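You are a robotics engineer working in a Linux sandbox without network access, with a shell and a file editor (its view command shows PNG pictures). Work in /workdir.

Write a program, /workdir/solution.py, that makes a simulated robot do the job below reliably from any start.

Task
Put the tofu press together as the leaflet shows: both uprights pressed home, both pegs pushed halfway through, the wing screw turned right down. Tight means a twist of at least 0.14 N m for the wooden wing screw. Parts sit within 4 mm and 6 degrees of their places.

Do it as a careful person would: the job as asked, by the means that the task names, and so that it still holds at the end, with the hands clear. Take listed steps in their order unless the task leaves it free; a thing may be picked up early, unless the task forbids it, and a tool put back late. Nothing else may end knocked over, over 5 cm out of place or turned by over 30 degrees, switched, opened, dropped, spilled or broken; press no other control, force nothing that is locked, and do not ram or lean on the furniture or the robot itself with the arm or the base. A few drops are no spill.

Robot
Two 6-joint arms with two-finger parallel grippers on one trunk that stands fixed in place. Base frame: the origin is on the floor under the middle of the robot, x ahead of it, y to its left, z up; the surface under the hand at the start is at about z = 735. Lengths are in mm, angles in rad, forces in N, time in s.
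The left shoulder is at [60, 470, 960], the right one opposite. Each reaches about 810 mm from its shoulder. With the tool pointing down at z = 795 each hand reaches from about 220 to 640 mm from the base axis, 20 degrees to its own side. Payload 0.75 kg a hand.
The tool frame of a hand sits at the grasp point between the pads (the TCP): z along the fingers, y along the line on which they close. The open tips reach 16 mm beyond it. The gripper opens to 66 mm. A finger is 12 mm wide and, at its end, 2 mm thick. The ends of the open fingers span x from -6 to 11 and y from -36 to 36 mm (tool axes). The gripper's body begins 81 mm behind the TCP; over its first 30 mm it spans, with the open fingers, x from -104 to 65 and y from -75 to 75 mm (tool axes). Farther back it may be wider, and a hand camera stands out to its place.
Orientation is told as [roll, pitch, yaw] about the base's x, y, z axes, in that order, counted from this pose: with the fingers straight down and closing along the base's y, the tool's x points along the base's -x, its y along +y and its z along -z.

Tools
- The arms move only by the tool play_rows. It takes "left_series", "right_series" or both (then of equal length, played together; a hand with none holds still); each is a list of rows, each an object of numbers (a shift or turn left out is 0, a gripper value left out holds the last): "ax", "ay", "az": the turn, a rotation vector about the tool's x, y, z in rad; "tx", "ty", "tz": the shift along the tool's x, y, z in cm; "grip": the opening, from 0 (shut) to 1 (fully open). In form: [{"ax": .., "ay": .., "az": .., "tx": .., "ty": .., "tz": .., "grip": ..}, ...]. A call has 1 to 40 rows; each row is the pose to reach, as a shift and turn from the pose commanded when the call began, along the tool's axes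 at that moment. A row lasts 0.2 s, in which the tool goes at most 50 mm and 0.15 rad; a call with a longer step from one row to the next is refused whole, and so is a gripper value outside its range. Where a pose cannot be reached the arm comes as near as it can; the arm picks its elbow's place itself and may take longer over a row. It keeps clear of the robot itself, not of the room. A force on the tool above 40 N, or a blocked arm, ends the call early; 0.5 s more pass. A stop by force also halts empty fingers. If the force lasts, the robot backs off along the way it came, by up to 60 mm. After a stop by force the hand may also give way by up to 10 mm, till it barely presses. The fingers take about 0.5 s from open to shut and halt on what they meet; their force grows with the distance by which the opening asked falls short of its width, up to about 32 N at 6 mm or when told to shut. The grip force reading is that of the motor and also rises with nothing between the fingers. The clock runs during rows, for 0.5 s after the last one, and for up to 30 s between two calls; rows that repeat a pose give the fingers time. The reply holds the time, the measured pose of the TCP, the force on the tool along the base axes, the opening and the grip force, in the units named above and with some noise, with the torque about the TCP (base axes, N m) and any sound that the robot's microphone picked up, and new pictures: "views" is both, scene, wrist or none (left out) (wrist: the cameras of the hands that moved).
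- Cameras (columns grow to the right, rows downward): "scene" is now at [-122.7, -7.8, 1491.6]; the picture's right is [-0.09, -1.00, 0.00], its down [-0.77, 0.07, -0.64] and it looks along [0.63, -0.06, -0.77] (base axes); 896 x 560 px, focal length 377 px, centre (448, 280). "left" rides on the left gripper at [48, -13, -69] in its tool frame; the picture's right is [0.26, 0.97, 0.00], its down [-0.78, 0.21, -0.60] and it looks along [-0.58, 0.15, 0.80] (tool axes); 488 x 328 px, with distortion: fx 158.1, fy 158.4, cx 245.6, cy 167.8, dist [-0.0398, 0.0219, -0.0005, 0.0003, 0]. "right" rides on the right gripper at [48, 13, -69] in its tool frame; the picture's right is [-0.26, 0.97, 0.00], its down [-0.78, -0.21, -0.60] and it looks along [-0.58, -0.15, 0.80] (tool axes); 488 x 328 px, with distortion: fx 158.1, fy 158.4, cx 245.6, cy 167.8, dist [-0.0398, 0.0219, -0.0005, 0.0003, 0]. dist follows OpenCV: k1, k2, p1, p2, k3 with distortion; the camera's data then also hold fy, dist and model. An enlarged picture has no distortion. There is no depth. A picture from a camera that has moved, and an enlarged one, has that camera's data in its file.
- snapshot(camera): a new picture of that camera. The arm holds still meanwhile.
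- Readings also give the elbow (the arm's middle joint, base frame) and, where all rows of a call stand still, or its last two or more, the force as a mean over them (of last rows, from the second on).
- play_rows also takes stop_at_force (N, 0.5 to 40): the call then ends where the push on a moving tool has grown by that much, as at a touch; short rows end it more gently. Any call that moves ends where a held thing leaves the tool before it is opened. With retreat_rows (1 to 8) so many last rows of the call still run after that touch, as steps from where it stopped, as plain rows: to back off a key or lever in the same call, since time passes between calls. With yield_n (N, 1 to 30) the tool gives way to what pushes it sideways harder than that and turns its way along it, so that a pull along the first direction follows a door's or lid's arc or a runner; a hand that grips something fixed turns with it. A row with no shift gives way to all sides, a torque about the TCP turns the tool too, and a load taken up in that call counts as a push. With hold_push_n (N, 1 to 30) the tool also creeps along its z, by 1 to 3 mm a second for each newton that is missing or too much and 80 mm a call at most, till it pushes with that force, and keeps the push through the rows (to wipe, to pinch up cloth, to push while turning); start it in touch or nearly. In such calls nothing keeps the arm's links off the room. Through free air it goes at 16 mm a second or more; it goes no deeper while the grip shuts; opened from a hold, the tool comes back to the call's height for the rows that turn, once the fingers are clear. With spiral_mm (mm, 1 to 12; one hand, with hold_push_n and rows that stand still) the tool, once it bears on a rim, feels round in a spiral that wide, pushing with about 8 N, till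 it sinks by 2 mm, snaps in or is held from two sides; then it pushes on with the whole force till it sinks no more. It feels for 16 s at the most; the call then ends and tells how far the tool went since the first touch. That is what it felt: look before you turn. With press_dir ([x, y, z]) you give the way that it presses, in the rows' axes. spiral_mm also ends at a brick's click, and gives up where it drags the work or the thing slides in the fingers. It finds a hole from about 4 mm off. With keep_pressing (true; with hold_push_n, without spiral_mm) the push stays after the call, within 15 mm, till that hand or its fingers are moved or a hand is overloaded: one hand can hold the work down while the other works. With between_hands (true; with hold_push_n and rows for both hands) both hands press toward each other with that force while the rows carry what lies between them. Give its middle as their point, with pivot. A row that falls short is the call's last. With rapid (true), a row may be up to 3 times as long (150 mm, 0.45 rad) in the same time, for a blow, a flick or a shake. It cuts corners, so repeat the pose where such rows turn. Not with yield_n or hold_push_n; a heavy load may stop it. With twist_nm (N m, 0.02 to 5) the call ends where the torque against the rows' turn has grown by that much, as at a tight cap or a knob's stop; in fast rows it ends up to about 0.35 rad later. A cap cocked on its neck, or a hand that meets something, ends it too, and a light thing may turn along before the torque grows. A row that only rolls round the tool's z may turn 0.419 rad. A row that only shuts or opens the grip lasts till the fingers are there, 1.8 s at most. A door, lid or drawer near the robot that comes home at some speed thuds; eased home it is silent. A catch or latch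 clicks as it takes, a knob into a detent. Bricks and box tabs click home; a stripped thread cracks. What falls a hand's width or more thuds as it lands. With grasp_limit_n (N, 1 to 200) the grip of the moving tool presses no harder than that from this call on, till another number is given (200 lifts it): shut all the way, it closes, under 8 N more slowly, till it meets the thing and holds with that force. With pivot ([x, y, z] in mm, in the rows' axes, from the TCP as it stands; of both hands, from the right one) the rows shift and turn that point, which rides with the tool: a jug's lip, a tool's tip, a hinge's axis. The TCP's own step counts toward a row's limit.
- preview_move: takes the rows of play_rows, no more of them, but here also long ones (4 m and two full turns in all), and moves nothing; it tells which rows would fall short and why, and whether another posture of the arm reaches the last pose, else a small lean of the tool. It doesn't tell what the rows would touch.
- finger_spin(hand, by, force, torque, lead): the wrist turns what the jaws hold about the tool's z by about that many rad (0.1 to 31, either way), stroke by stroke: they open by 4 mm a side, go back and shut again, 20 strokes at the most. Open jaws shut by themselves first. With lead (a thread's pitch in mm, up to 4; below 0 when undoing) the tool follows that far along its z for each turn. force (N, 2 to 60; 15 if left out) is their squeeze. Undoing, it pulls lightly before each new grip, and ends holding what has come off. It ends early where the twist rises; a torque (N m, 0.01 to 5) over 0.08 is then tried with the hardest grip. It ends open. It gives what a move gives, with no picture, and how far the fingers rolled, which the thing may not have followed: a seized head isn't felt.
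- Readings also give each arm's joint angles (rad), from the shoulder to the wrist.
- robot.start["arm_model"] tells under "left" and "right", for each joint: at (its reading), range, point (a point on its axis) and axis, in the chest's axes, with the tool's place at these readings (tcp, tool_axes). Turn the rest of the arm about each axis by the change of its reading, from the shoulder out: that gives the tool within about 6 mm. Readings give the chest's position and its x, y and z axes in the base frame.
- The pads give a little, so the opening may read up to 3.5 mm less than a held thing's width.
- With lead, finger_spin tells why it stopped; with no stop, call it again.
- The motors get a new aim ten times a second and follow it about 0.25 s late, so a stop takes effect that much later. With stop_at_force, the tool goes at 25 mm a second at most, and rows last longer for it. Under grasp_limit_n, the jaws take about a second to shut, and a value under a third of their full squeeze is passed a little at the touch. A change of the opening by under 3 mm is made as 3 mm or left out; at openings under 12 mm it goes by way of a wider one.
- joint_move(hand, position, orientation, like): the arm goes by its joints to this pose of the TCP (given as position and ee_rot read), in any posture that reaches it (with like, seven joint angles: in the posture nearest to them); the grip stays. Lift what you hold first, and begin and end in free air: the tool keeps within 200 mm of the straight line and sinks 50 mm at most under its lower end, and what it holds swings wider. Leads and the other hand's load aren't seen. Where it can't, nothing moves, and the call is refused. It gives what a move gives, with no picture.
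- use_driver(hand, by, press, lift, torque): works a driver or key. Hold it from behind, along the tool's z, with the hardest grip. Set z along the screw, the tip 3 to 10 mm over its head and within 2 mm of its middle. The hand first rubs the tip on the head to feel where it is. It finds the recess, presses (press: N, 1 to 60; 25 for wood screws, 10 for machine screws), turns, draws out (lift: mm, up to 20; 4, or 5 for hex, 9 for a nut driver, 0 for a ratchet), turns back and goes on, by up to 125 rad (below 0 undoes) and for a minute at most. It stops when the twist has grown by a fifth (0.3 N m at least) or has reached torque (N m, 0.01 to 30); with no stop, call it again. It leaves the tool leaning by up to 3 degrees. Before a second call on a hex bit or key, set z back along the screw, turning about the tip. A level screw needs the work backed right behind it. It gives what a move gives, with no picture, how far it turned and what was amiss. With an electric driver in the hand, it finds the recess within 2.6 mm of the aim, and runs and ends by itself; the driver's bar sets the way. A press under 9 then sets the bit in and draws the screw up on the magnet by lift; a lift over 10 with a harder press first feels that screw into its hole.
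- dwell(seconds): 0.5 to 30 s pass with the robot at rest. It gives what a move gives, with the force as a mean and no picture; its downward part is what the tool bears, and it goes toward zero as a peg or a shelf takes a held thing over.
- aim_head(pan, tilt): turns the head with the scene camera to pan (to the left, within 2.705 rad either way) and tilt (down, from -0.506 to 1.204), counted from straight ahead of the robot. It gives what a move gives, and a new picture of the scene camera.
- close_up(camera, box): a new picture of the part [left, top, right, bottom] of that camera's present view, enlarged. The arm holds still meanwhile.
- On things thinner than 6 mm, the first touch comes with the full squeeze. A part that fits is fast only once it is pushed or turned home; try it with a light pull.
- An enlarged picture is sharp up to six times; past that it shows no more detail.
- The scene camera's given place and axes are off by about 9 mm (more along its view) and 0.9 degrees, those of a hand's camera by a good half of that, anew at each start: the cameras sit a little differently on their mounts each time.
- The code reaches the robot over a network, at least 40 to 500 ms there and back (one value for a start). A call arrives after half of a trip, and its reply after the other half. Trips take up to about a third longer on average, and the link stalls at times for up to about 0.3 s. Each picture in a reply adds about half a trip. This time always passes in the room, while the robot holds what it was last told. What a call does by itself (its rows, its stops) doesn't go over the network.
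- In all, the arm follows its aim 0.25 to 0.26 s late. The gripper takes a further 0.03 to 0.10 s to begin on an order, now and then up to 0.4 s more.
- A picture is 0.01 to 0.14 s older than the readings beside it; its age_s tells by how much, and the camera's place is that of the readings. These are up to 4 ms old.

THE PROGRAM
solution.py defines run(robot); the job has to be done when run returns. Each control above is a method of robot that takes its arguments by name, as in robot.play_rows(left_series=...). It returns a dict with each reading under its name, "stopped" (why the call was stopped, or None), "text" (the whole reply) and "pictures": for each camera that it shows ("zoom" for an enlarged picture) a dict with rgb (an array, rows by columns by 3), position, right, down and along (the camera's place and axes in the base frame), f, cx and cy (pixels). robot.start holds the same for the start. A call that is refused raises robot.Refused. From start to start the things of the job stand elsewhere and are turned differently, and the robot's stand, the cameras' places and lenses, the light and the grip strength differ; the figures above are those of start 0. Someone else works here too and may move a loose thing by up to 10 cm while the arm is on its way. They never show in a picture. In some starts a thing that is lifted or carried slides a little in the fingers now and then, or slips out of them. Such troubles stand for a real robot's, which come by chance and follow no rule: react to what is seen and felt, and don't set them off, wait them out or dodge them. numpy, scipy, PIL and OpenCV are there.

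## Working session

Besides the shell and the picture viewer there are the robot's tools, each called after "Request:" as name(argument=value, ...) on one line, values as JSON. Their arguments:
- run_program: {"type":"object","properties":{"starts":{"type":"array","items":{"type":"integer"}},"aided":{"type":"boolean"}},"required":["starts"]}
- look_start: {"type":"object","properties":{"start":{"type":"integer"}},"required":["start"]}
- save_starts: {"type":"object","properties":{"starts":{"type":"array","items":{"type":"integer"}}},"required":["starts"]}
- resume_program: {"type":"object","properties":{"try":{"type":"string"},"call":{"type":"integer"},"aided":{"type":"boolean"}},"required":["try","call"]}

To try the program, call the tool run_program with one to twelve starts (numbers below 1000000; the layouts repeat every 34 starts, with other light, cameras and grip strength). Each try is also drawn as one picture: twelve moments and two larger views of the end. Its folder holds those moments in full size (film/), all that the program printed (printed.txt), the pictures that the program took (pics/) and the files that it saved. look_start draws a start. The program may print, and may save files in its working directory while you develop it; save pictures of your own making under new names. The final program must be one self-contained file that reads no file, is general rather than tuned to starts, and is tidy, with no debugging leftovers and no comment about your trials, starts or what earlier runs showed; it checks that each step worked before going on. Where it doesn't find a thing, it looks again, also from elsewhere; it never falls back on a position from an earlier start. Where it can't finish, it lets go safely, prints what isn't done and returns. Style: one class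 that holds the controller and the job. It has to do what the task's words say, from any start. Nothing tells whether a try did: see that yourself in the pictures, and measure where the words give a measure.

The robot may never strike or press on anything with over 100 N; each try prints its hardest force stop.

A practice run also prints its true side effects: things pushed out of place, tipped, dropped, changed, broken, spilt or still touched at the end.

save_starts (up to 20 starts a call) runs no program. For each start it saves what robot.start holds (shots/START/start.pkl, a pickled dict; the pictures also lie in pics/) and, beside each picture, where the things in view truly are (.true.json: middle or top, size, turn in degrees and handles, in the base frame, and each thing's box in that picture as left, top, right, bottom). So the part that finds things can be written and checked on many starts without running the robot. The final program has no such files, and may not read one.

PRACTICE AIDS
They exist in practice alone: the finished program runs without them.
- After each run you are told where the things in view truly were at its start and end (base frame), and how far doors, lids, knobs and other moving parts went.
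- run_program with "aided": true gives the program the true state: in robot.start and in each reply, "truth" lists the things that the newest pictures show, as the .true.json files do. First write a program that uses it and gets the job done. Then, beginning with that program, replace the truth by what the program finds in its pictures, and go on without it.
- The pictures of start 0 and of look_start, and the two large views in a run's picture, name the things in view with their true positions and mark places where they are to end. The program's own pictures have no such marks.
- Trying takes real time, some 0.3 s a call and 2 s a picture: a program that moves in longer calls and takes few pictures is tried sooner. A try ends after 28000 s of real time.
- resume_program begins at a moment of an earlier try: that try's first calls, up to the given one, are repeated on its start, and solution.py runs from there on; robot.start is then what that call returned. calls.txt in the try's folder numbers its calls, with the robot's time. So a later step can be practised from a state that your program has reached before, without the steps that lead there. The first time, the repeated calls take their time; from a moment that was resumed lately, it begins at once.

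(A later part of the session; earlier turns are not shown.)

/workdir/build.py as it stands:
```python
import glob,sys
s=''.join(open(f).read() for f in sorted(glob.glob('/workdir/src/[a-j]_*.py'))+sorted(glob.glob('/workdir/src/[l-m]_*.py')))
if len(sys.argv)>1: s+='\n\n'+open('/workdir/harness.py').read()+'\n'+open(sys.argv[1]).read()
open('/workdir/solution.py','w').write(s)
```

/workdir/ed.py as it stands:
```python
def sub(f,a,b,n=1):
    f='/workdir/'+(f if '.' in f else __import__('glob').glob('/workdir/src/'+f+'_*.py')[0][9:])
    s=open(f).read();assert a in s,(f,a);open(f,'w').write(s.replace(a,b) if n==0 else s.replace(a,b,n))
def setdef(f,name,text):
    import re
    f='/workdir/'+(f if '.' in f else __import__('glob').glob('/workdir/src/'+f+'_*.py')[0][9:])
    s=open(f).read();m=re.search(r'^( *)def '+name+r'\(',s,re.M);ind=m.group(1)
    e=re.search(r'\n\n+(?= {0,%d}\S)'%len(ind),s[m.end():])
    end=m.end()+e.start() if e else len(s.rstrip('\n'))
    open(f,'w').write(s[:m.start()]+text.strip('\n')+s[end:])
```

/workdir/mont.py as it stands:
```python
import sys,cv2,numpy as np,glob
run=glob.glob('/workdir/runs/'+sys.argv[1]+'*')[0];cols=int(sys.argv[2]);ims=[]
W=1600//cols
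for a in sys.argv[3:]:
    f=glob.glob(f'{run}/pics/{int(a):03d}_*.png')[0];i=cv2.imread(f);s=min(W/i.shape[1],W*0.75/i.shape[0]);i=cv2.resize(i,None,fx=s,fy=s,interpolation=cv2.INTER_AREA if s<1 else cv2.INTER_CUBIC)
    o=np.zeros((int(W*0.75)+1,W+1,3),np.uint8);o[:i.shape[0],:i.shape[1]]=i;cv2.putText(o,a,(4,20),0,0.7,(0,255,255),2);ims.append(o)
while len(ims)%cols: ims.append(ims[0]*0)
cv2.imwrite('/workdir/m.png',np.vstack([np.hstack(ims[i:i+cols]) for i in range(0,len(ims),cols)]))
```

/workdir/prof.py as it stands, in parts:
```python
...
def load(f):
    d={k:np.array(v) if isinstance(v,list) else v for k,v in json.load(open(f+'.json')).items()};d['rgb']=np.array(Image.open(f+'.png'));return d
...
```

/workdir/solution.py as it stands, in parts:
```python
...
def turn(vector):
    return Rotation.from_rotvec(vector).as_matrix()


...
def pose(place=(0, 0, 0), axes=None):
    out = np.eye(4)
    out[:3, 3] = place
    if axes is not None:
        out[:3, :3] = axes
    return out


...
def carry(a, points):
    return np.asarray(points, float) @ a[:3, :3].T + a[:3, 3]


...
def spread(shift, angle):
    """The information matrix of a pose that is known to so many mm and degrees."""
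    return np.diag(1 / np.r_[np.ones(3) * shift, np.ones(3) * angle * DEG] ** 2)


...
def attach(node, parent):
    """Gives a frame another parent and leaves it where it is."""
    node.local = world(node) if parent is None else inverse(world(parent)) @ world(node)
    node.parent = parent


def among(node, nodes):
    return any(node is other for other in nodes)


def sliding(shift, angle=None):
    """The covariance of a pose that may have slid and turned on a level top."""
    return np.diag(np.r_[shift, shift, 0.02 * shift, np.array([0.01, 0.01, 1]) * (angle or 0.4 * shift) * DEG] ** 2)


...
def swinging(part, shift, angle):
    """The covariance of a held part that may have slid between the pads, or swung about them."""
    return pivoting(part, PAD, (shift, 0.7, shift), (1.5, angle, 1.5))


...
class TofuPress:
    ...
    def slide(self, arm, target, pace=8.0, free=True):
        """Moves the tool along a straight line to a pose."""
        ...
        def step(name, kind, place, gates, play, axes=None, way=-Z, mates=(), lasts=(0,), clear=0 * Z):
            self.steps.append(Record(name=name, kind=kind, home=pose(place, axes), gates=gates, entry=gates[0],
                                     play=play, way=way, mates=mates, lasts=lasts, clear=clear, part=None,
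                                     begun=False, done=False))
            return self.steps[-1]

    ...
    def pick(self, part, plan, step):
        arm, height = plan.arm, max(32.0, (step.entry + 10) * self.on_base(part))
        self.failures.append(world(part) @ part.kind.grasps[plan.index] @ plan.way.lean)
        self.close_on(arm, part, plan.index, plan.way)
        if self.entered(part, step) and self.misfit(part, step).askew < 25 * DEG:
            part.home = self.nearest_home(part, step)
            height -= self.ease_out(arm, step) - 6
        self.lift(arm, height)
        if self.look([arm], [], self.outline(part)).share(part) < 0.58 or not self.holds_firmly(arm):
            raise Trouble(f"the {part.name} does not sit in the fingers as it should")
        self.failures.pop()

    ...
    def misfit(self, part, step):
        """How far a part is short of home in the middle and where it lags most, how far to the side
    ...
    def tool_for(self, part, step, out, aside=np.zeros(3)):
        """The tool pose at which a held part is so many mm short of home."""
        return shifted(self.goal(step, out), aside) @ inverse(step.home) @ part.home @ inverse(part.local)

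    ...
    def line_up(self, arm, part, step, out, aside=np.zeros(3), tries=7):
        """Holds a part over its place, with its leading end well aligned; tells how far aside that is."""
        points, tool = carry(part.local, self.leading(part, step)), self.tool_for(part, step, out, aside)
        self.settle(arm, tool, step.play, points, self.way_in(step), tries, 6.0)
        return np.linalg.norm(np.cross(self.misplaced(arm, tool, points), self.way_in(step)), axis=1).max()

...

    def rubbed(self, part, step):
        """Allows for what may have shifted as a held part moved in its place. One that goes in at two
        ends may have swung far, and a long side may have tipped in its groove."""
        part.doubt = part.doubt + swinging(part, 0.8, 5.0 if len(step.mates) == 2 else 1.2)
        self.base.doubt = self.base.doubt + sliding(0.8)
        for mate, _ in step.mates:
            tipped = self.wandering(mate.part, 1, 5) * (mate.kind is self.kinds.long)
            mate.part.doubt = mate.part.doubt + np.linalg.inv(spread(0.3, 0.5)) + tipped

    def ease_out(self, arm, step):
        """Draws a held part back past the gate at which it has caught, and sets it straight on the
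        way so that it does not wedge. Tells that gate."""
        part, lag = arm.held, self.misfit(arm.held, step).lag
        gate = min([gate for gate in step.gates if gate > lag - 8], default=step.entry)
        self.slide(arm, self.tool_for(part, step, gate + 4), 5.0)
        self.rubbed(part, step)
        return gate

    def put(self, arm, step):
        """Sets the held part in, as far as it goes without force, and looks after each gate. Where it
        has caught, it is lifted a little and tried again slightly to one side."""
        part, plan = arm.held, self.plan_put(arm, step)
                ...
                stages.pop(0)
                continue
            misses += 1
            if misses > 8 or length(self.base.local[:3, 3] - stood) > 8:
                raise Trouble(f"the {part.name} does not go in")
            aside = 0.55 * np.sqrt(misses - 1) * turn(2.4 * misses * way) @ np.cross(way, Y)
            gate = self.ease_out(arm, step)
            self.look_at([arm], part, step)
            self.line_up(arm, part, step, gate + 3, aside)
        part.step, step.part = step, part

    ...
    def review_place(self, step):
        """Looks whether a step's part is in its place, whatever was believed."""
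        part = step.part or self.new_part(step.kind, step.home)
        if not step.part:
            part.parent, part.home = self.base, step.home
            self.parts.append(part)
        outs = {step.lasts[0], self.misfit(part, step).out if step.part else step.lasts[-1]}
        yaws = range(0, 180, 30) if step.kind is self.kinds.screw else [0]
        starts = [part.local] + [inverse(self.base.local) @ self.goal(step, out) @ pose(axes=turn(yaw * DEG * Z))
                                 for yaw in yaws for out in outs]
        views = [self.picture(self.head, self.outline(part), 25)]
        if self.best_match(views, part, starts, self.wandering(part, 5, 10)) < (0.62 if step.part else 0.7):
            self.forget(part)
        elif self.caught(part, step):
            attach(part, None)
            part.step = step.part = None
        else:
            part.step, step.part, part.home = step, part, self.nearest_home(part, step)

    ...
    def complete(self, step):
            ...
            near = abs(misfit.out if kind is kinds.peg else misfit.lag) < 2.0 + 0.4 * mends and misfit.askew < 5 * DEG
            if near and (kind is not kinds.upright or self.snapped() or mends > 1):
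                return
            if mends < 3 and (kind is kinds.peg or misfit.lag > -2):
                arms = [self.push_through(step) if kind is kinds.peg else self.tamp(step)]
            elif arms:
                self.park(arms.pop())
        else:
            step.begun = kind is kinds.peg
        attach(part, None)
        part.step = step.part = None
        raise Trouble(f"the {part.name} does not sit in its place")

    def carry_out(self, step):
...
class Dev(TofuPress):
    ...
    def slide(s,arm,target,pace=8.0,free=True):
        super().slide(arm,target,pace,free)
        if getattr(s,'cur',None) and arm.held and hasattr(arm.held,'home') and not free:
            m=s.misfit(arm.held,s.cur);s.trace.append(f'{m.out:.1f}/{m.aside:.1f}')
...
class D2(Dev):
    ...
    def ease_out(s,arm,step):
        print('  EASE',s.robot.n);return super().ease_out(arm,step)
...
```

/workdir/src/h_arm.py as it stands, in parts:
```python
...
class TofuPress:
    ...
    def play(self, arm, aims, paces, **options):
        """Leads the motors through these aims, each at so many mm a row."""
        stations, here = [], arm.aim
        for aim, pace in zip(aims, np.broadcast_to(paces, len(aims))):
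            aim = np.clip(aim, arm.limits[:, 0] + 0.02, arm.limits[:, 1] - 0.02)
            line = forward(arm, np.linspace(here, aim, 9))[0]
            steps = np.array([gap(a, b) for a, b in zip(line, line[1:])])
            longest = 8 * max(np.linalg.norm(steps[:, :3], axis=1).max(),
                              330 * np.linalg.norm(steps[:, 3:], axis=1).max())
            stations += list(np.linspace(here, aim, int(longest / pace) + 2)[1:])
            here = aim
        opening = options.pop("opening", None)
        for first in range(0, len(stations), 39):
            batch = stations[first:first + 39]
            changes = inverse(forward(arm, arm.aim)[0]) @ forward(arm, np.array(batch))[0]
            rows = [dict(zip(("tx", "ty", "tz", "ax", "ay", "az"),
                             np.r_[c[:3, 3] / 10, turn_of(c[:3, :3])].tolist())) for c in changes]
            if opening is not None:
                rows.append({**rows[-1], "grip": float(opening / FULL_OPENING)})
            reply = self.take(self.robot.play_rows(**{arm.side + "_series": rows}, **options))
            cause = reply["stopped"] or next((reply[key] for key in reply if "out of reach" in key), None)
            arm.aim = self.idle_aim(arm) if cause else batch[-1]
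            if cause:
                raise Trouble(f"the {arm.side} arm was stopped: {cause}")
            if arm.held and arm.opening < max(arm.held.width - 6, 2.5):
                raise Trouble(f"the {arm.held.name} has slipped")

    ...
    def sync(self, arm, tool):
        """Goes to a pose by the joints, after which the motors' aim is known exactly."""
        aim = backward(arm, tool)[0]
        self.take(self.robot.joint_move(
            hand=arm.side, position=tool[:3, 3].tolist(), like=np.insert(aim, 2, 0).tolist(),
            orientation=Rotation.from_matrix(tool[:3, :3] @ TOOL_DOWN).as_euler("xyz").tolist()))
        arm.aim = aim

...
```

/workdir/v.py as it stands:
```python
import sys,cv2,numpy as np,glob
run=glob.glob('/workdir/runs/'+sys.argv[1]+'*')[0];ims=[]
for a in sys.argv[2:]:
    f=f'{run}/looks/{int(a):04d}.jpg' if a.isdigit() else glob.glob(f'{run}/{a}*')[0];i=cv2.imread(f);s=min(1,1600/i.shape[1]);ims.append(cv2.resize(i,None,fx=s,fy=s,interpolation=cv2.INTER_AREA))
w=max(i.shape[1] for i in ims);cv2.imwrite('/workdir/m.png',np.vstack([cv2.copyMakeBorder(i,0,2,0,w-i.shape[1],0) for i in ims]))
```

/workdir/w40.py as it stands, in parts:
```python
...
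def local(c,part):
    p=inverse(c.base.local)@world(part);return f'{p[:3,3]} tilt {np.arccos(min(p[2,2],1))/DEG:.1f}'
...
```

Request:
resume_program(try="048_start285", call=241)

```text
start 285: the program ran to its end; ended at 776 s after 212 calls; force stops 0; side effects: none; picture: runs/052_start285/film.png
truly, at the start (base frame, mm): long mould side middle [625.0, 220.0, 780.0], turned -90.0 degrees; short mould side middle [510.0, 220.0, 777.0], turned -90.0 degrees; locking peg middle [385.0, -280.0, 761.0], turned -90.0 degrees; long mould side middle [570.0, 220.0, 780.0], turned -90.0 degrees; short mould side middle [455.0, 220.0, 777.0], turned -90.0 degrees; locking peg middle [385.0, -335.0, 761.0], turned -90.0 degrees; pressing plate middle [500.0, -354.0, 766.0], turned 84.0 degrees; pressure block middle [488.0, -511.0, 775.0], turned -115.0 degrees; press beam middle [608.0, -444.0, 759.0], turned -98.0 degrees; press upright middle [460.0, 372.0, 760.0], turned 80.0 degrees; press upright middle [306.0, 252.0, 754.0], turned 179.0 degrees; wooden wing screw middle [426.0, -496.0, 762.0], turned 87.0 degrees; tofu press board middle [490.0, -80.0, 753.0], turned -90.0 degrees; tofu press base middle [540.0, -80.0, 759.0], turned -90.0 degrees
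truly, at the end (base frame, mm): long mould side middle [491.0, -78.0, 798.0], turned -90.0 degrees; short mould side middle [510.0, 220.0, 777.0], turned -90.0 degrees; locking peg middle [385.0, -280.0, 761.0], turned -90.0 degrees; long mould side middle [591.0, -78.0, 798.0], turned -90.0 degrees; short mould side middle [542.0, -12.0, 801.0], turned 0.0 degrees; locking peg middle [385.0, -335.0, 761.0], turned -90.0 degrees; pressing plate middle [500.0, -354.0, 766.0], turned 84.0 degrees; press beam middle [608.0, -444.0, 759.0], turned -98.0 degrees; press upright middle [460.0, 372.0, 760.0], turned 80.0 degrees; press upright middle [305.0, 252.0, 754.0], turned 180.0 degrees; wooden wing screw middle [427.0, -496.0, 762.0], turned 87.0 degrees; tofu press base middle [541.0, -79.0, 759.0], turned -90.0 degrees; tofu press board middle [490.0, -80.0, 753.0], turned -90.0 degrees; tofu press leaflet middle [780.0, -72.0, 868.0], turned -89.0 degrees; six-dot tile middle [308.0, 610.0, 740.0], turned -1.0 degrees; seven-dot tile middle [278.0, 610.0, 740.0], turned 0.0 degrees
0.1 aside 1.4 askew 0.7 leans 0.0 2.3
  EASE 397
  look 400 all 0.89 base 0.97 0.2/0.0 | tool 0.2/0.1 | long side 0.3/0.4 0.85 | long side 0.4/0.7 0.79 | short side 0.1/0.3 0.78
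    out 35.5 lag 35.6 aside 1.5 askew 0.3 leans -0.3 1.7
  settle 404 x4 True tol 0.5 miss 1.9
  feed 411 34.5/1.3 31.9/3.4 30.1/2.9 29.1/2.4 28.6/2.0 28.6/2.1 28.4/2.7 28.5/3.0 F [-4.5 -5.3  3.5]
== ck 411 fed t=721.0 real=380
  look 413 all 0.89 base 0.95 0.2/0.0 | tool 0.5/0.1 | long side 1.3/2.5 0.85 | long side 0.0/0.3 0.82 | short side 0.3/1.0 0.84
    out 28.5 lag 29.1 aside 2.3 askew 1.6 leans 2.1 1.5
  EASE 413
  look 416 all 0.89 base 0.96 0.1/0.0 | tool 0.4/0.0 | long side 0.9/2.0 0.85 | long side 0.7/1.5 0.84 | short side 0.1/0.2 0.82
    out 30.1 lag 30.6 aside 0.7 askew 0.4 leans 0.2 -0.0
  settle 421 x5 True tol 0.5 miss 0.7
  feed 428 33.2/0.7 31.5/0.9 30.7/2.0 29.6/2.0 29.4/2.4 29.0/2.1 29.1/2.3 28.8/2.7 F [-1.6 -1.5  6.1]
== ck 428 fed t=743.8 real=414
  look 430 all 0.89 base 0.96 0.1/0.0 | tool 0.2/0.1 | long side 1.1/2.0 0.85 | long side 0.9/1.6 0.84 | short side 0.3/0.6 0.82
    out 28.7 lag 28.9 aside 2.0 askew 0.6 leans 2.1 1.6
  EASE 430
  look 433 all 0.87 base 0.96 0.1/0.0 | tool 0.1/0.1 | long side 1.1/2.5 0.82 | long side 0.3/0.7 0.74 | short side 0.1/0.1 0.79
    out 37.7 lag 37.8 aside 0.7 askew 0.2 leans -0.3 1.0
  settle 439 x6 True tol 0.5 miss 1.0
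  feed 443 32.8/1.0 29.1/1.2 26.1/0.7 25.6/0.4 22.0/1.1 F [3.2 4.3 1.7]
== ck 443 fed t=764.0 real=444
  look 445 all 0.90 base 0.96 0.1/0.0 | tool 0.3/0.1 | long side 0.2/0.2 0.87 | long side 1.1/2.2 0.59 | short side 0.1/0.1 0.86
    out 21.8 lag 21.9 aside 1.3 askew 0.2 leans -0.1 3.2
  feed 447 21.8/1.3 10.9/0.5 0.4/1.2 F [ -6.8 -11.7   2.6]
== ck 447 fed t=768.9 real=454
  look 449 all 0.91 base 0.95 0.1/0.0 | tool 0.2/0.0 | long side 0.2/0.3 0.92 | long side 2.4/4.9 0.96 | short side 0.1/0.3 0.90
    out 0.4 lag 0.7 aside 3.2 askew 0.5 leans 0.2 8.1
 held left short side: out 0.4 lag 0.7 aside 3.2 askew 0.5
  look 453 all 0.87 base 0.93 0.0/0.0 | tool 0.4/0.1 | short side 0.7/1.0 0.83 | long side 0.1/0.1 0.93 | long side 0.3/0.6 0.38
    out 0.1 lag 0.9 aside 3.9 askew 0.9 leans 0.1 8.2
 DONE left short side: out 0.1 lag 0.9 aside 3.9 askew 0.9
== ck 453  t=775.3 real=463
 END far long side: out -0.7 lag -0.5 aside 0.6 askew 0.2
 END near long side: out 0.2 lag 2.2 aside 4.8 askew 8.2
 END left short side: out 0.1 lag 0.9 aside 3.9 askew 0.9
base [546.9 -89.8 771.1] -0.2 t=775.3 calls 453 real=463
```

```bash
cd /workdir; head -c 7500 runs/052_start285/printed.txt | cut -c1-170
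```

```text
  best_match 245 base 0.65
  best_match 245 base 0.65
  best_match 245 base 0.65
  best_match 245 base 0.65
  best_match 245 base 0.65
  best_match 246 long side 0.90
  near long side: out -0.7 lag 2.4 aside 6.0 askew 13.8
  best_match 246 short side 0.90
## left short side
  best_match 248 base 0.88
  best_match 249 short side 0.85
  forget short side
  look 250 all 0.91 base 0.99 0.0/0.0 | short side 0.6/1.2 0.84 | long side 0.2/0.0 0.89 | long side 0.4/0.4 0.89
    out 17.6 lag 20.1 aside 0.5 askew 2.0 leans -0.1 -14.1
 TAMP left short side: out 17.6 lag 20.1 aside 0.5 askew 2.0
  look 254 all 0.91 base 0.99 0.3/0.0 | tool 3.2/0.6 | short side 0.1/0.3 0.80 | long side 0.1/0.1 0.87 | long side 0.2/0.1 0.90
    out 17.5 lag 20.4 aside 0.4 askew 2.3 leans -0.1 -14.1
  settle 257 x3 False tol 1.0 miss 2.5
  look 261 all 0.91 base 0.99 0.0/0.0 | tool 0.6/0.1 | short side 9.4/1.2 0.80 | long side 0.0/0.0 0.87 | long side 0.2/0.0 0.90
    out 8.1 lag 12.3 aside 0.5 askew 3.4 leans -0.1 -14.1
 TAMP left short side: out 8.1 lag 12.3 aside 0.5 askew 3.4
  look 265 all 0.91 base 0.99 0.0/0.0 | tool 0.2/0.1 | short side 0.3/0.5 0.80 | long side 0.0/0.1 0.88 | long side 0.0/0.0 0.90
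    out 8.4 lag 13.3 aside 0.5 askew 4.0 leans -0.1 -14.0
  settle 268 x3 False tol 1.0 miss 10.4
  look 272 all 0.92 base 0.99 0.0/0.0 | tool 0.5/0.1 | short side 0.3/0.5 0.82 | long side 0.0/0.0 0.88 | long side 0.1/0.0 0.90
    out 8.5 lag 14.1 aside 0.4 askew 4.4 leans -0.0 -14.0
 TAMP left short side: out 8.5 lag 14.1 aside 0.4 askew 4.4
  look 276 all 0.92 base 0.99 0.0/0.0 | tool 0.1/0.0 | short side 0.2/0.3 0.84 | long side 0.0/0.0 0.87 | long side 0.0/0.0 0.90
    out 8.7 lag 14.6 aside 0.4 askew 4.7 leans -0.1 -14.0
  settle 279 x3 False tol 1.0 miss 10.5
  look 283 all 0.83 base 0.99 0.1/0.0 | tool 0.8/0.1 | short side 3.1/1.7 0.88 | long side 0.2/0.1 0.87 | long side 0.2/0.1 0.53
    out 11.8 lag 19.8 aside 0.5 askew 6.3 leans -0.1 -14.0
left short side: the short side does not sit in its place
== ck 285 trouble t=507.7 real=85
  best_match 287 base 0.75
  best_match 287 base 0.75
  best_match 287 base 0.75
  best_match 287 base 0.78
  plan short side left cost 4.4 way 0.0 direct True w10.0 pad [  0. -14. -23.] tilt 50 (0.2s)
  plan short side right cost 3.6 way 0.0 direct True w10.0 pad [  0.   0. -18.] tilt 56 (0.1s)
  look 291 all 0.79 base 0.97 0.3/0.0 | tool 1.0/0.3 | short side 2.1/3.7 0.83
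  settle 293 x2 False tol 2.0 miss 2.4
  look 295 all 0.81 base 0.98 0.0/0.0 | tool 0.9/0.3 | short side 7.2/3.8 0.84
left short side: the short side is not where it was
== ck 295 trouble t=528.6 real=110
  best_match 300 base 0.67
  best_match 300 base 0.67
  best_match 300 base 0.67
  best_match 300 base 0.67
  best_match 300 base 0.67
  forget short side
  find 302 short side [546.9 -25.3 802.7] [ 0. -0. -1.] 0.58
  plan short side left cost 4.5 way 0.0 direct True w10.0 pad [  0. -14. -23.] tilt 50 (0.2s)
  plan short side right cost 4.4 way 0.0 direct True w10.0 pad [  0.   0. -18.] tilt 40 (0.1s)
  look 305 all 0.84 base 0.97 0.5/0.1 | tool 0.6/0.4 | short side 1.2/1.3 0.83
  look 309 all 0.80 base 0.98 0.0/0.0 | tool 0.4/0.2 | short side 0.4/0.4 0.73
  settle 313 x4 True tol 1.0 miss 1.5
  grasp 314 right w10.0 gap 9.0 F33.0 tilt 39
  EASE 314
  look 318 all 0.76 base 0.94 1.2/0.1 | tool 0.8/0.4 | short side 0.9/0.6 0.68
== ck 318 fetched t=587.0 real=173
  look 321 all 0.82 base 0.94 0.1/0.0 | tool 0.5/0.1 | long side 0.5/0.3 0.81 | long side 2.0/4.2 0.61 | short side 0.1/0.1 0.70
    out 85.8 lag 85.9 aside 2.4 askew 0.1 leans -0.4 -9.8
  settle 323 x2 False tol 0.5 miss 1.0
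  look 325 all 0.87 base 0.96 0.1/0.0 | tool 0.3/0.0 | long side 0.2/0.1 0.83 | long side 4.5/9.7 0.81 | short side 0.1/0.2 0.68
    out 67.7 lag 67.8 aside 4.5 askew 0.8 leans -0.4 -0.1
  settle 328 x3 True tol 0.5 miss 1.6
  feed 335 61.5/0.3 58.0/0.5 60.1/1.5 56.5/0.8 57.9/1.1 58.4/0.8 55.7/0.7 53.2/0.7 F [-5.6 -6.3  1.6]
== ck 335 fed t=613.0 real=205
  look 337 all 0.87 base 0.97 0.2/0.0 | tool 0.4/0.2 | long side 0.2/0.2 0.83 | long side 0.8/0.4 0.79 | short side 0.1/0.3 0.67
    out 53.1 lag 53.1 aside 1.7 askew 0.6 leans -0.5 -0.1
  feed 348 53.1/1.7 47.4/2.5 40.2/1.2 37.2/1.8 32.9/1.3 35.6/3.4 34.0/1.0 32.5/0.7 32.5/0.8 31.7/1.7 31.7/1.7 31.7/1.8 F [ -7.5 -11.3   4.3]
== ck 348 fed t=632.1 real=235
  look 350 all 0.89 base 0.96 0.2/0.0 | tool 0.3/0.1 | long side 0.3/0.2 0.86 | long side 0.4/0.3 0.84 | short side 0.2/1.4 0.73
    out 31.7 lag 32.5 aside 1.2 askew 0.8 leans -0.4 0.1
  EASE 350
  look 353 all 0.89 base 0.97 0.1/0.0 | tool 0.2/0.0 | long side 0.2/0.3 0.85 | long side 0.1/0.3 0.85 | short side 0.4/0.1 0.78
    out 31.0 lag 31.1 aside 1.4 askew 0.1 leans -0.1 -0.0
  settle 360 x7 True tol 0.5 miss 1.4
  feed 365 32.0/0.8 32.8/1.9 32.8/1.9 32.5/2.0 31.6/2.3 31.6/2.6 F [1.2 0.5 5. ]
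== ck 365 fed t=657.2 real=275
  look 367 all 0.90 base 0.96 0.2/0.0 | tool 0.5/0.1 | long side 0.2/0.2 0.86 | long side 0.6/0.6 0.86 | short side 0.2/1.0 0.76
    out 31.3 lag 31.9 aside 1.7 askew 0.8 leans 0.1 0.5
  EASE 367
  look 370 all 0.89 base 0.96 0.1/0.0 | tool 0.1/0.1 | long side 0.1/0.1 0.84 | long side 0.7/1.4 0.83 | short side 0.3/0.1 0.78
    out 31.5 lag 31.7 aside 1.7 askew 0.3 leans -0.0 -0.9
  settle 376 x6 True tol 0.5 miss 0.9
  feed 381 32.9/0.7 32.4/2.2 30.9/2.3 30.9/2.5 31.0/2.8 30.8/3.2 F [6.  7.9 6.8]
== ck 381 fed t=680.1 real=313
  look 383 all 0.89 base 0.96 0.3/0.0 | tool 0.3/0.1 | long side 0.2/0.2 0.84 | long side 0.7/1.4 0.86 | short side 0.2/1.1 0.79
    out 30.7 lag 31.1 aside 2.3 askew 0.6 leans 0.1 0.4
  EASE 383
  look 386 all 0.89 base 0.96 0.2/0.0 | tool 0.1/0.0 | long side 0.2/0.2 0.85 | long side 1.2/1.9 0.85 | short side 0.3/0.2 0.78
    out 30.7 lag 31.0 aside 2.4 askew 0.5 leans -0.1 -1.4
  settle 390 x4 True tol 0.5 miss 1.7
  feed 395 34.6/1.1 30.9/1.7 30.3/1.4 30.6/2.7 30.5/2.6 30.4/2.9 F [4.  5.9 6.6]
== ck 395 fed t=699.3 real=345
  look 397 all 0.88 base 0.96 0.3/0.0 | tool 0.3/0.1 | long side 0.1/0.2 0.83 | long side 2.0/3.7 0.78 | short side 1.0/0.2 0.82
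    out 29.3 lag 30.1 aside 1.4 askew 0.7 leans 0.0 2.3
  EASE 397
  look 400 all 0.89 base 0.97 0.2/0.0 | tool 0.2/0.1 | long side 0.3/0.4 0.85 | long side 0.4/0.7 0.79 | short side 0.1/0.3 0.78
    out 35.5 lag 35.6 aside 1.5 askew 0.3 leans -0.3 1.7
  settle 404 x4 True tol 0.5 miss 1.9
  feed 411 34.5/1.3 31.9/3.4 30.1/2.9 29.1/2.4 28.6/2.0 28.6/2.1 28.4/2.7 28.5/3.0 F [-4.5 -5.3  3.5]
== ck 411 fed t=721.0 real=380
  look 413 all 0.89 base 0.95 0.2/0.0 | tool 0.5/0.1 | long side 1.3/2.5 0.85 | long side 0.0/0.3 0.82 | short side 0.3/1.0 0.84
    out 28.5 lag 29.1 aside 2.3 askew 1.6 leans 2.1 1.5
  EASE 413
  look 416 all 0.89 base 0.96 0.1/0.0 | tool 0.4/0.0 | long side 0.9/2.0 0.85 | long side 0.7/1.5 0.84 | short side 0.1/0.2 0.82
    out 30.1 lag 30.6 aside 0.7 askew 0.4 leans 0.2 -0.0
  settle 421 x5 True tol 0.5 miss 0.7
  feed 428 33.2/0.7 31.5/0.9 30.7/2.0 29.6/2.0 29.4/2.4 29.0/2.1 29.1/2.3 28.8/2.7 F [-1.6 -1.5  6.1]
== ck 428 fed t=743.8 real=414
  look 430 all 0.89 base 0.96 0.1/0.0 | tool 0.2/0.1 | long side 1.1/2.0 0.85 | long side 0.9/1.6 0.84 | short side 0.3/0.6 0.82
    out 28.7 lag 28.9 aside 2.0 askew 0.6 leans 2.1 1.6
  EASE 430
  look 433 all 0.87 base 0.96 0.1/0.0 | tool 0.1/0.1 | long side 1.1/2.5 0.82 | long side 0.3/0.7 0.74 | short side 0.1/0.1 0.79
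    out 37.7 lag 37.8 aside 0.7 askew 0.2 leans -0.3 1.0
  settle 439 x6 True tol 0.5 miss 1.0
  feed 443 32.8/1.0 29.1/1.2 26.1/
```

```bash
cd /workdir && python3 v.py 052_start285 433 445 449 453
```

```text
(no output)
```

View /workdir/m.png

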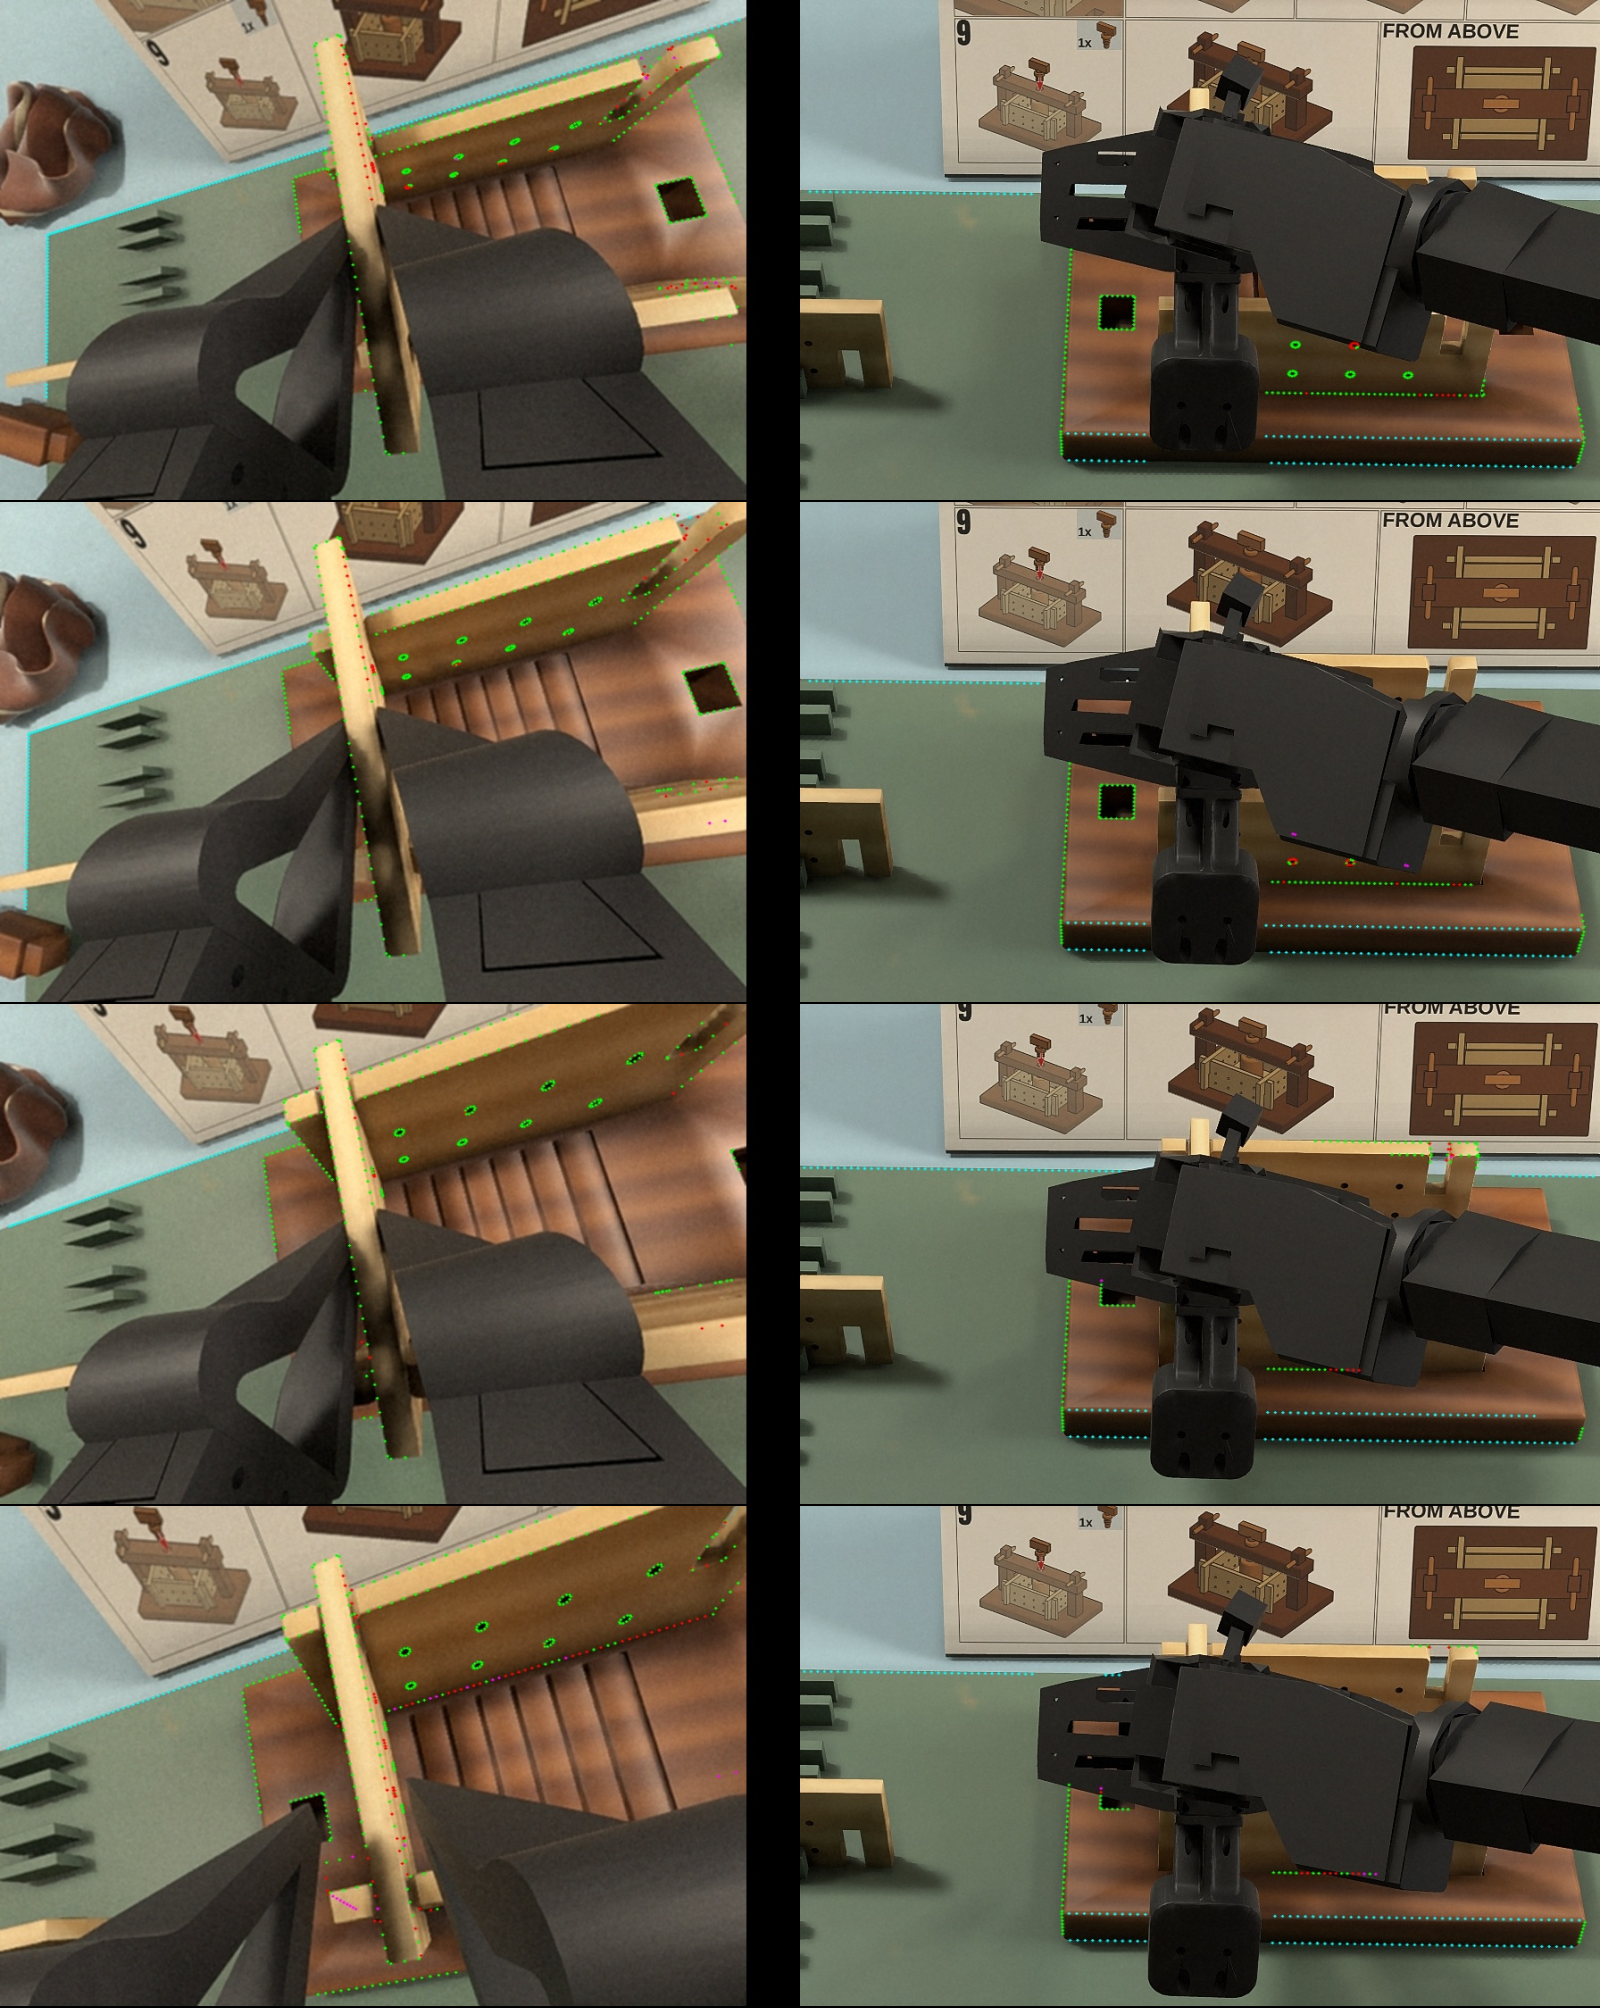

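```bash
cd /workdir && cat > /tmp/e4.py <<'EOF'
from ed import *
setdef('l','rubbed','''    def rubbed(self, part, step):
        """Allows for what may have shifted as a held part moved in its place. One that goes in at two
        ends may have swung far in the fingers."""
        part.doubt = part.doubt + swinging(part, 0.8, 5.0 if len(step.mates) == 2 else 1.2)
        self.base.doubt = self.base.doubt + sliding(0.8)
        for mate, _ in step.mates:
            mate.part.doubt = mate.part.doubt + np.linalg.inv(spread(0.3, 0.5))
''')
setdef('l','ease_out','''    def ease_out(self, arm, step):
        """Draws a held part back past the gate at which it has caught, and sets it straight on the way
        so that it does not wedge. Long sides that it had tipped stand up again. Tells that gate."""
        part, lag = arm.held, self.misfit(arm.held, step).lag
        gate = min([gate for gate in step.gates if gate > lag - 8], default=step.entry)
        for side in [mate.part for mate, _ in step.mates if mate.kind is self.kinds.long]:
            foot = carry(side.local, -side.home[2, 3] * Z)
            side.local = pose(foot, turn(np.cross(side.local[:3, 2], Z))) @ pose(-foot) @ side.local
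        self.slide(arm, self.tool_for(part, step, gate + 6), 5.0)
        self.rubbed(part, step)
        return gate
''')
sub('l','height -= self.ease_out(arm, step) - 6','height -= self.ease_out(arm, step) - 4')
sub('l','self.line_up(arm, part, step, gate + 3, aside)','self.line_up(arm, part, step, gate + 4, aside)')
sub('m','''        else:
            step.begun = kind is kinds.peg
        attach(part, None)
        part.step = step.part = None
''','''        attach(part, None)
        part.step = step.part = None
        step.begun = among(kind, (kinds.upright, kinds.peg, kinds.screw))
''')
EOF
python3 /tmp/e4.py && python3 build.py && diff -r /tmp/src_048 src | grep -v pycache | head -150; awk 'length>120' solution.py | wc -l
```

```text
diff -r /tmp/src_048/l_job.py src/l_job.py
77a78,80
>         if self.entered(part, step) and self.misfit(part, step).askew < 25 * DEG:
>             part.home = self.nearest_home(part, step)
>             height -= self.ease_out(arm, step) - 4
151a155,169
>     def caught(self, part, step):
>         """Whether a part is beside its place, or has not got past the gates on its way."""
>         misfit, gate = self.misfit(part, step), step.entry if step.kind is self.kinds.peg else step.gates[-1]
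>         return misfit.aside > 4.5 or misfit.askew > 15 * DEG or misfit.lag > gate - 1.5
> 
>     def entered(self, part, step):
>         """Whether a part is somewhere on its way in."""
>         misfit = self.misfit(part, step)
>         return misfit.aside < 15 and misfit.out < step.entry + 15
> 
>     def nearest_home(self, part, step):
>         """Of a part's like turns in its place, the one that it is nearest to."""
>         here = inverse(self.base.local) @ world(part)
>         return min(step.home @ part.kind.twins, key=lambda home: length(gap(home, here)[3:]))
> 
188c206,211
<         part.doubt = part.doubt + swinging(part, 0.8, 1.2)
---
>         self.rubbed(part, step)
> 
>     def rubbed(self, part, step):
>         """Allows for what may have shifted as a held part moved in its place. One that goes in at two
>         ends may have swung far in the fingers."""
>         part.doubt = part.doubt + swinging(part, 0.8, 5.0 if len(step.mates) == 2 else 1.2)
192a216,227
>     def ease_out(self, arm, step):
>         """Draws a held part back past the gate at which it has caught, and sets it straight on the way
>         so that it does not wedge. Long sides that it had tipped stand up again. Tells that gate."""
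>         part, lag = arm.held, self.misfit(arm.held, step).lag
>         gate = min([gate for gate in step.gates if gate > lag - 8], default=step.entry)
>         for side in [mate.part for mate, _ in step.mates if mate.kind is self.kinds.long]:
>             foot = carry(side.local, -side.home[2, 3] * Z)
>             side.local = pose(foot, turn(np.cross(side.local[:3, 2], Z))) @ pose(-foot) @ side.local
>         self.slide(arm, self.tool_for(part, step, gate + 6), 5.0)
>         self.rubbed(part, step)
>         return gate
> 
215d249
<             gate = min([gate for gate in step.gates if gate > lag - 8], default=step.entry)
223,224c257,259
<             self.slide(arm, shifted(arm.tool.local, -(gate + 4 - self.misfit(part, step).out) * way), 5.0)
<             self.line_up(arm, part, step, gate + 3, aside)
---
>             gate = self.ease_out(arm, step)
>             self.look_at([arm], part, step)
>             self.line_up(arm, part, step, gate + 4, aside)
diff -r /tmp/src_048/m_run.py src/m_run.py
11,13c11,13
<         misfit = self.misfit(arm.held, step)
<         if misfit.aside < 15 and misfit.out < step.entry + 15:
<             self.slide(arm, shifted(arm.tool.local, (misfit.out - step.entry - 20) * self.way_in(step)), 5.0)
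---
>         if self.entered(arm.held, step):
>             shift = (self.misfit(arm.held, step).out - step.entry - 20) * self.way_in(step)
>             self.slide(arm, shifted(arm.tool.local, shift), 5.0)
49,52c49
<         if self.best_match(views, part, starts, self.wandering(part, 5, 10)) > (0.62 if step.part else 0.7):
<             part.step, step.part = step, part
<             part.home = min(step.home @ part.kind.twins, key=lambda home: length(gap(home, part.local)[3:]))
<         else:
---
>         if self.best_match(views, part, starts, self.wandering(part, 5, 10)) < (0.62 if step.part else 0.7):
53a51,55
>         elif self.caught(part, step):
>             attach(part, None)
>             part.step = step.part = None
>         else:
>             part.step, step.part, part.home = step, part, self.nearest_home(part, step)
137,138c139
<             misfit = self.misfit(part, step)
<             if misfit.aside > 4.5 or misfit.askew > 15 * DEG or misfit.lag > step.entry - 1.5:
---
>             if self.caught(part, step):
141a143
>             misfit = self.misfit(part, step)
150a153
>         step.begun = among(kind, (kinds.upright, kinds.peg, kinds.screw))
0
```

```bash
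cd /workdir && python3 - <<'EOF'
import glob,json,numpy as np
run='runs/048_start278'
L=[l.split() for l in open(run+'/calls.txt') if l[0].isdigit()]
ns=[(int(l[0]),l[1]) for l in L if l[-1]=='close_up']
fs=sorted(glob.glob(run+'/pics/*zoom.json'),key=lambda f:int(f.split('/')[-1].split('_')[0]))
out=[]
for (n,t),f in zip(ns,fs):
    j=json.load(open(f));p=np.array(j['position'])
    if p[2]<1000 and p[0]<400 and p[1]>150 and float(t)>500: out.append(f"{f.split('/')[-1][:-10]}@{n}:{t}:{p.round().astype(int).tolist()}")
print(*out)
EOF
```

```text
361@319:504.3:[313, 402, 881] 364@322:507.4:[315, 406, 858] 369@327:513.7:[314, 404, 868] 419@374:581.6:[302, 330, 905] 423@378:586.6:[296, 324, 880] 434@389:605.5:[278, 318, 887] 437@392:609.1:[273, 309, 864] 452@406:634.0:[227, 303, 882] 455@409:637.6:[227, 294, 861] 472@425:669.6:[336, 336, 869] 475@428:672.8:[331, 335, 845] 483@435:683.2:[346, 332, 856]
```

```bash
cd /workdir && python3 mont.py 048_start278 4 419 420 423 424 434 435 437 438 452 453 455 456 472 473 475 476; sed -n 372,436p runs/048_start278/calls.txt | awk '{printf "%s:%s:%s ",$1,$2,$4}' | sed 's/play_rows/P/g;s/close_up/c/g;s/joint_move/J/g'
```

```text
372:574.7:c 373:581.5:P 374:581.6:c 375:581.7:c 376:584.9:P 377:586.5:P 378:586.6:c 379:586.7:c 380:590.0:P 381:591.2:P 382:592.4:P 383:595.6:P 384:599.2:P 385:600.0:J 386:600.0:c 387:600.2:c 388:605.4:P 389:605.5:c 390:605.6:c 391:609.0:P 392:609.1:c 393:609.2:c 394:612.6:P 395:614.2:P 396:615.8:P 397:617.4:P 398:619.1:P 399:620.2:P 400:623.4:P 401:627.2:P 402:628.0:J 403:628.1:c 404:628.2:c 405:633.9:P 406:634.0:c 407:634.1:c 408:637.5:P 409:637.6:c 410:637.7:c 411:641.2:P 412:642.8:P 413:644.4:P 414:646.0:P 415:647.1:P 416:648.3:P 417:651.1:P 418:655.3:P 419:656.1:J 420:656.2:c 421:656.3:c 422:661.1:c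 423:663.0:P 424:669.6:P 425:669.6:c 426:669.8:c 427:672.7:P 428:672.8:c 429:672.9:c 430:675.2:P 431:676.9:P 432:678.7:P 433:680.9:P 434:683.1:P 435:683.2:c 436:683.3:c 
```

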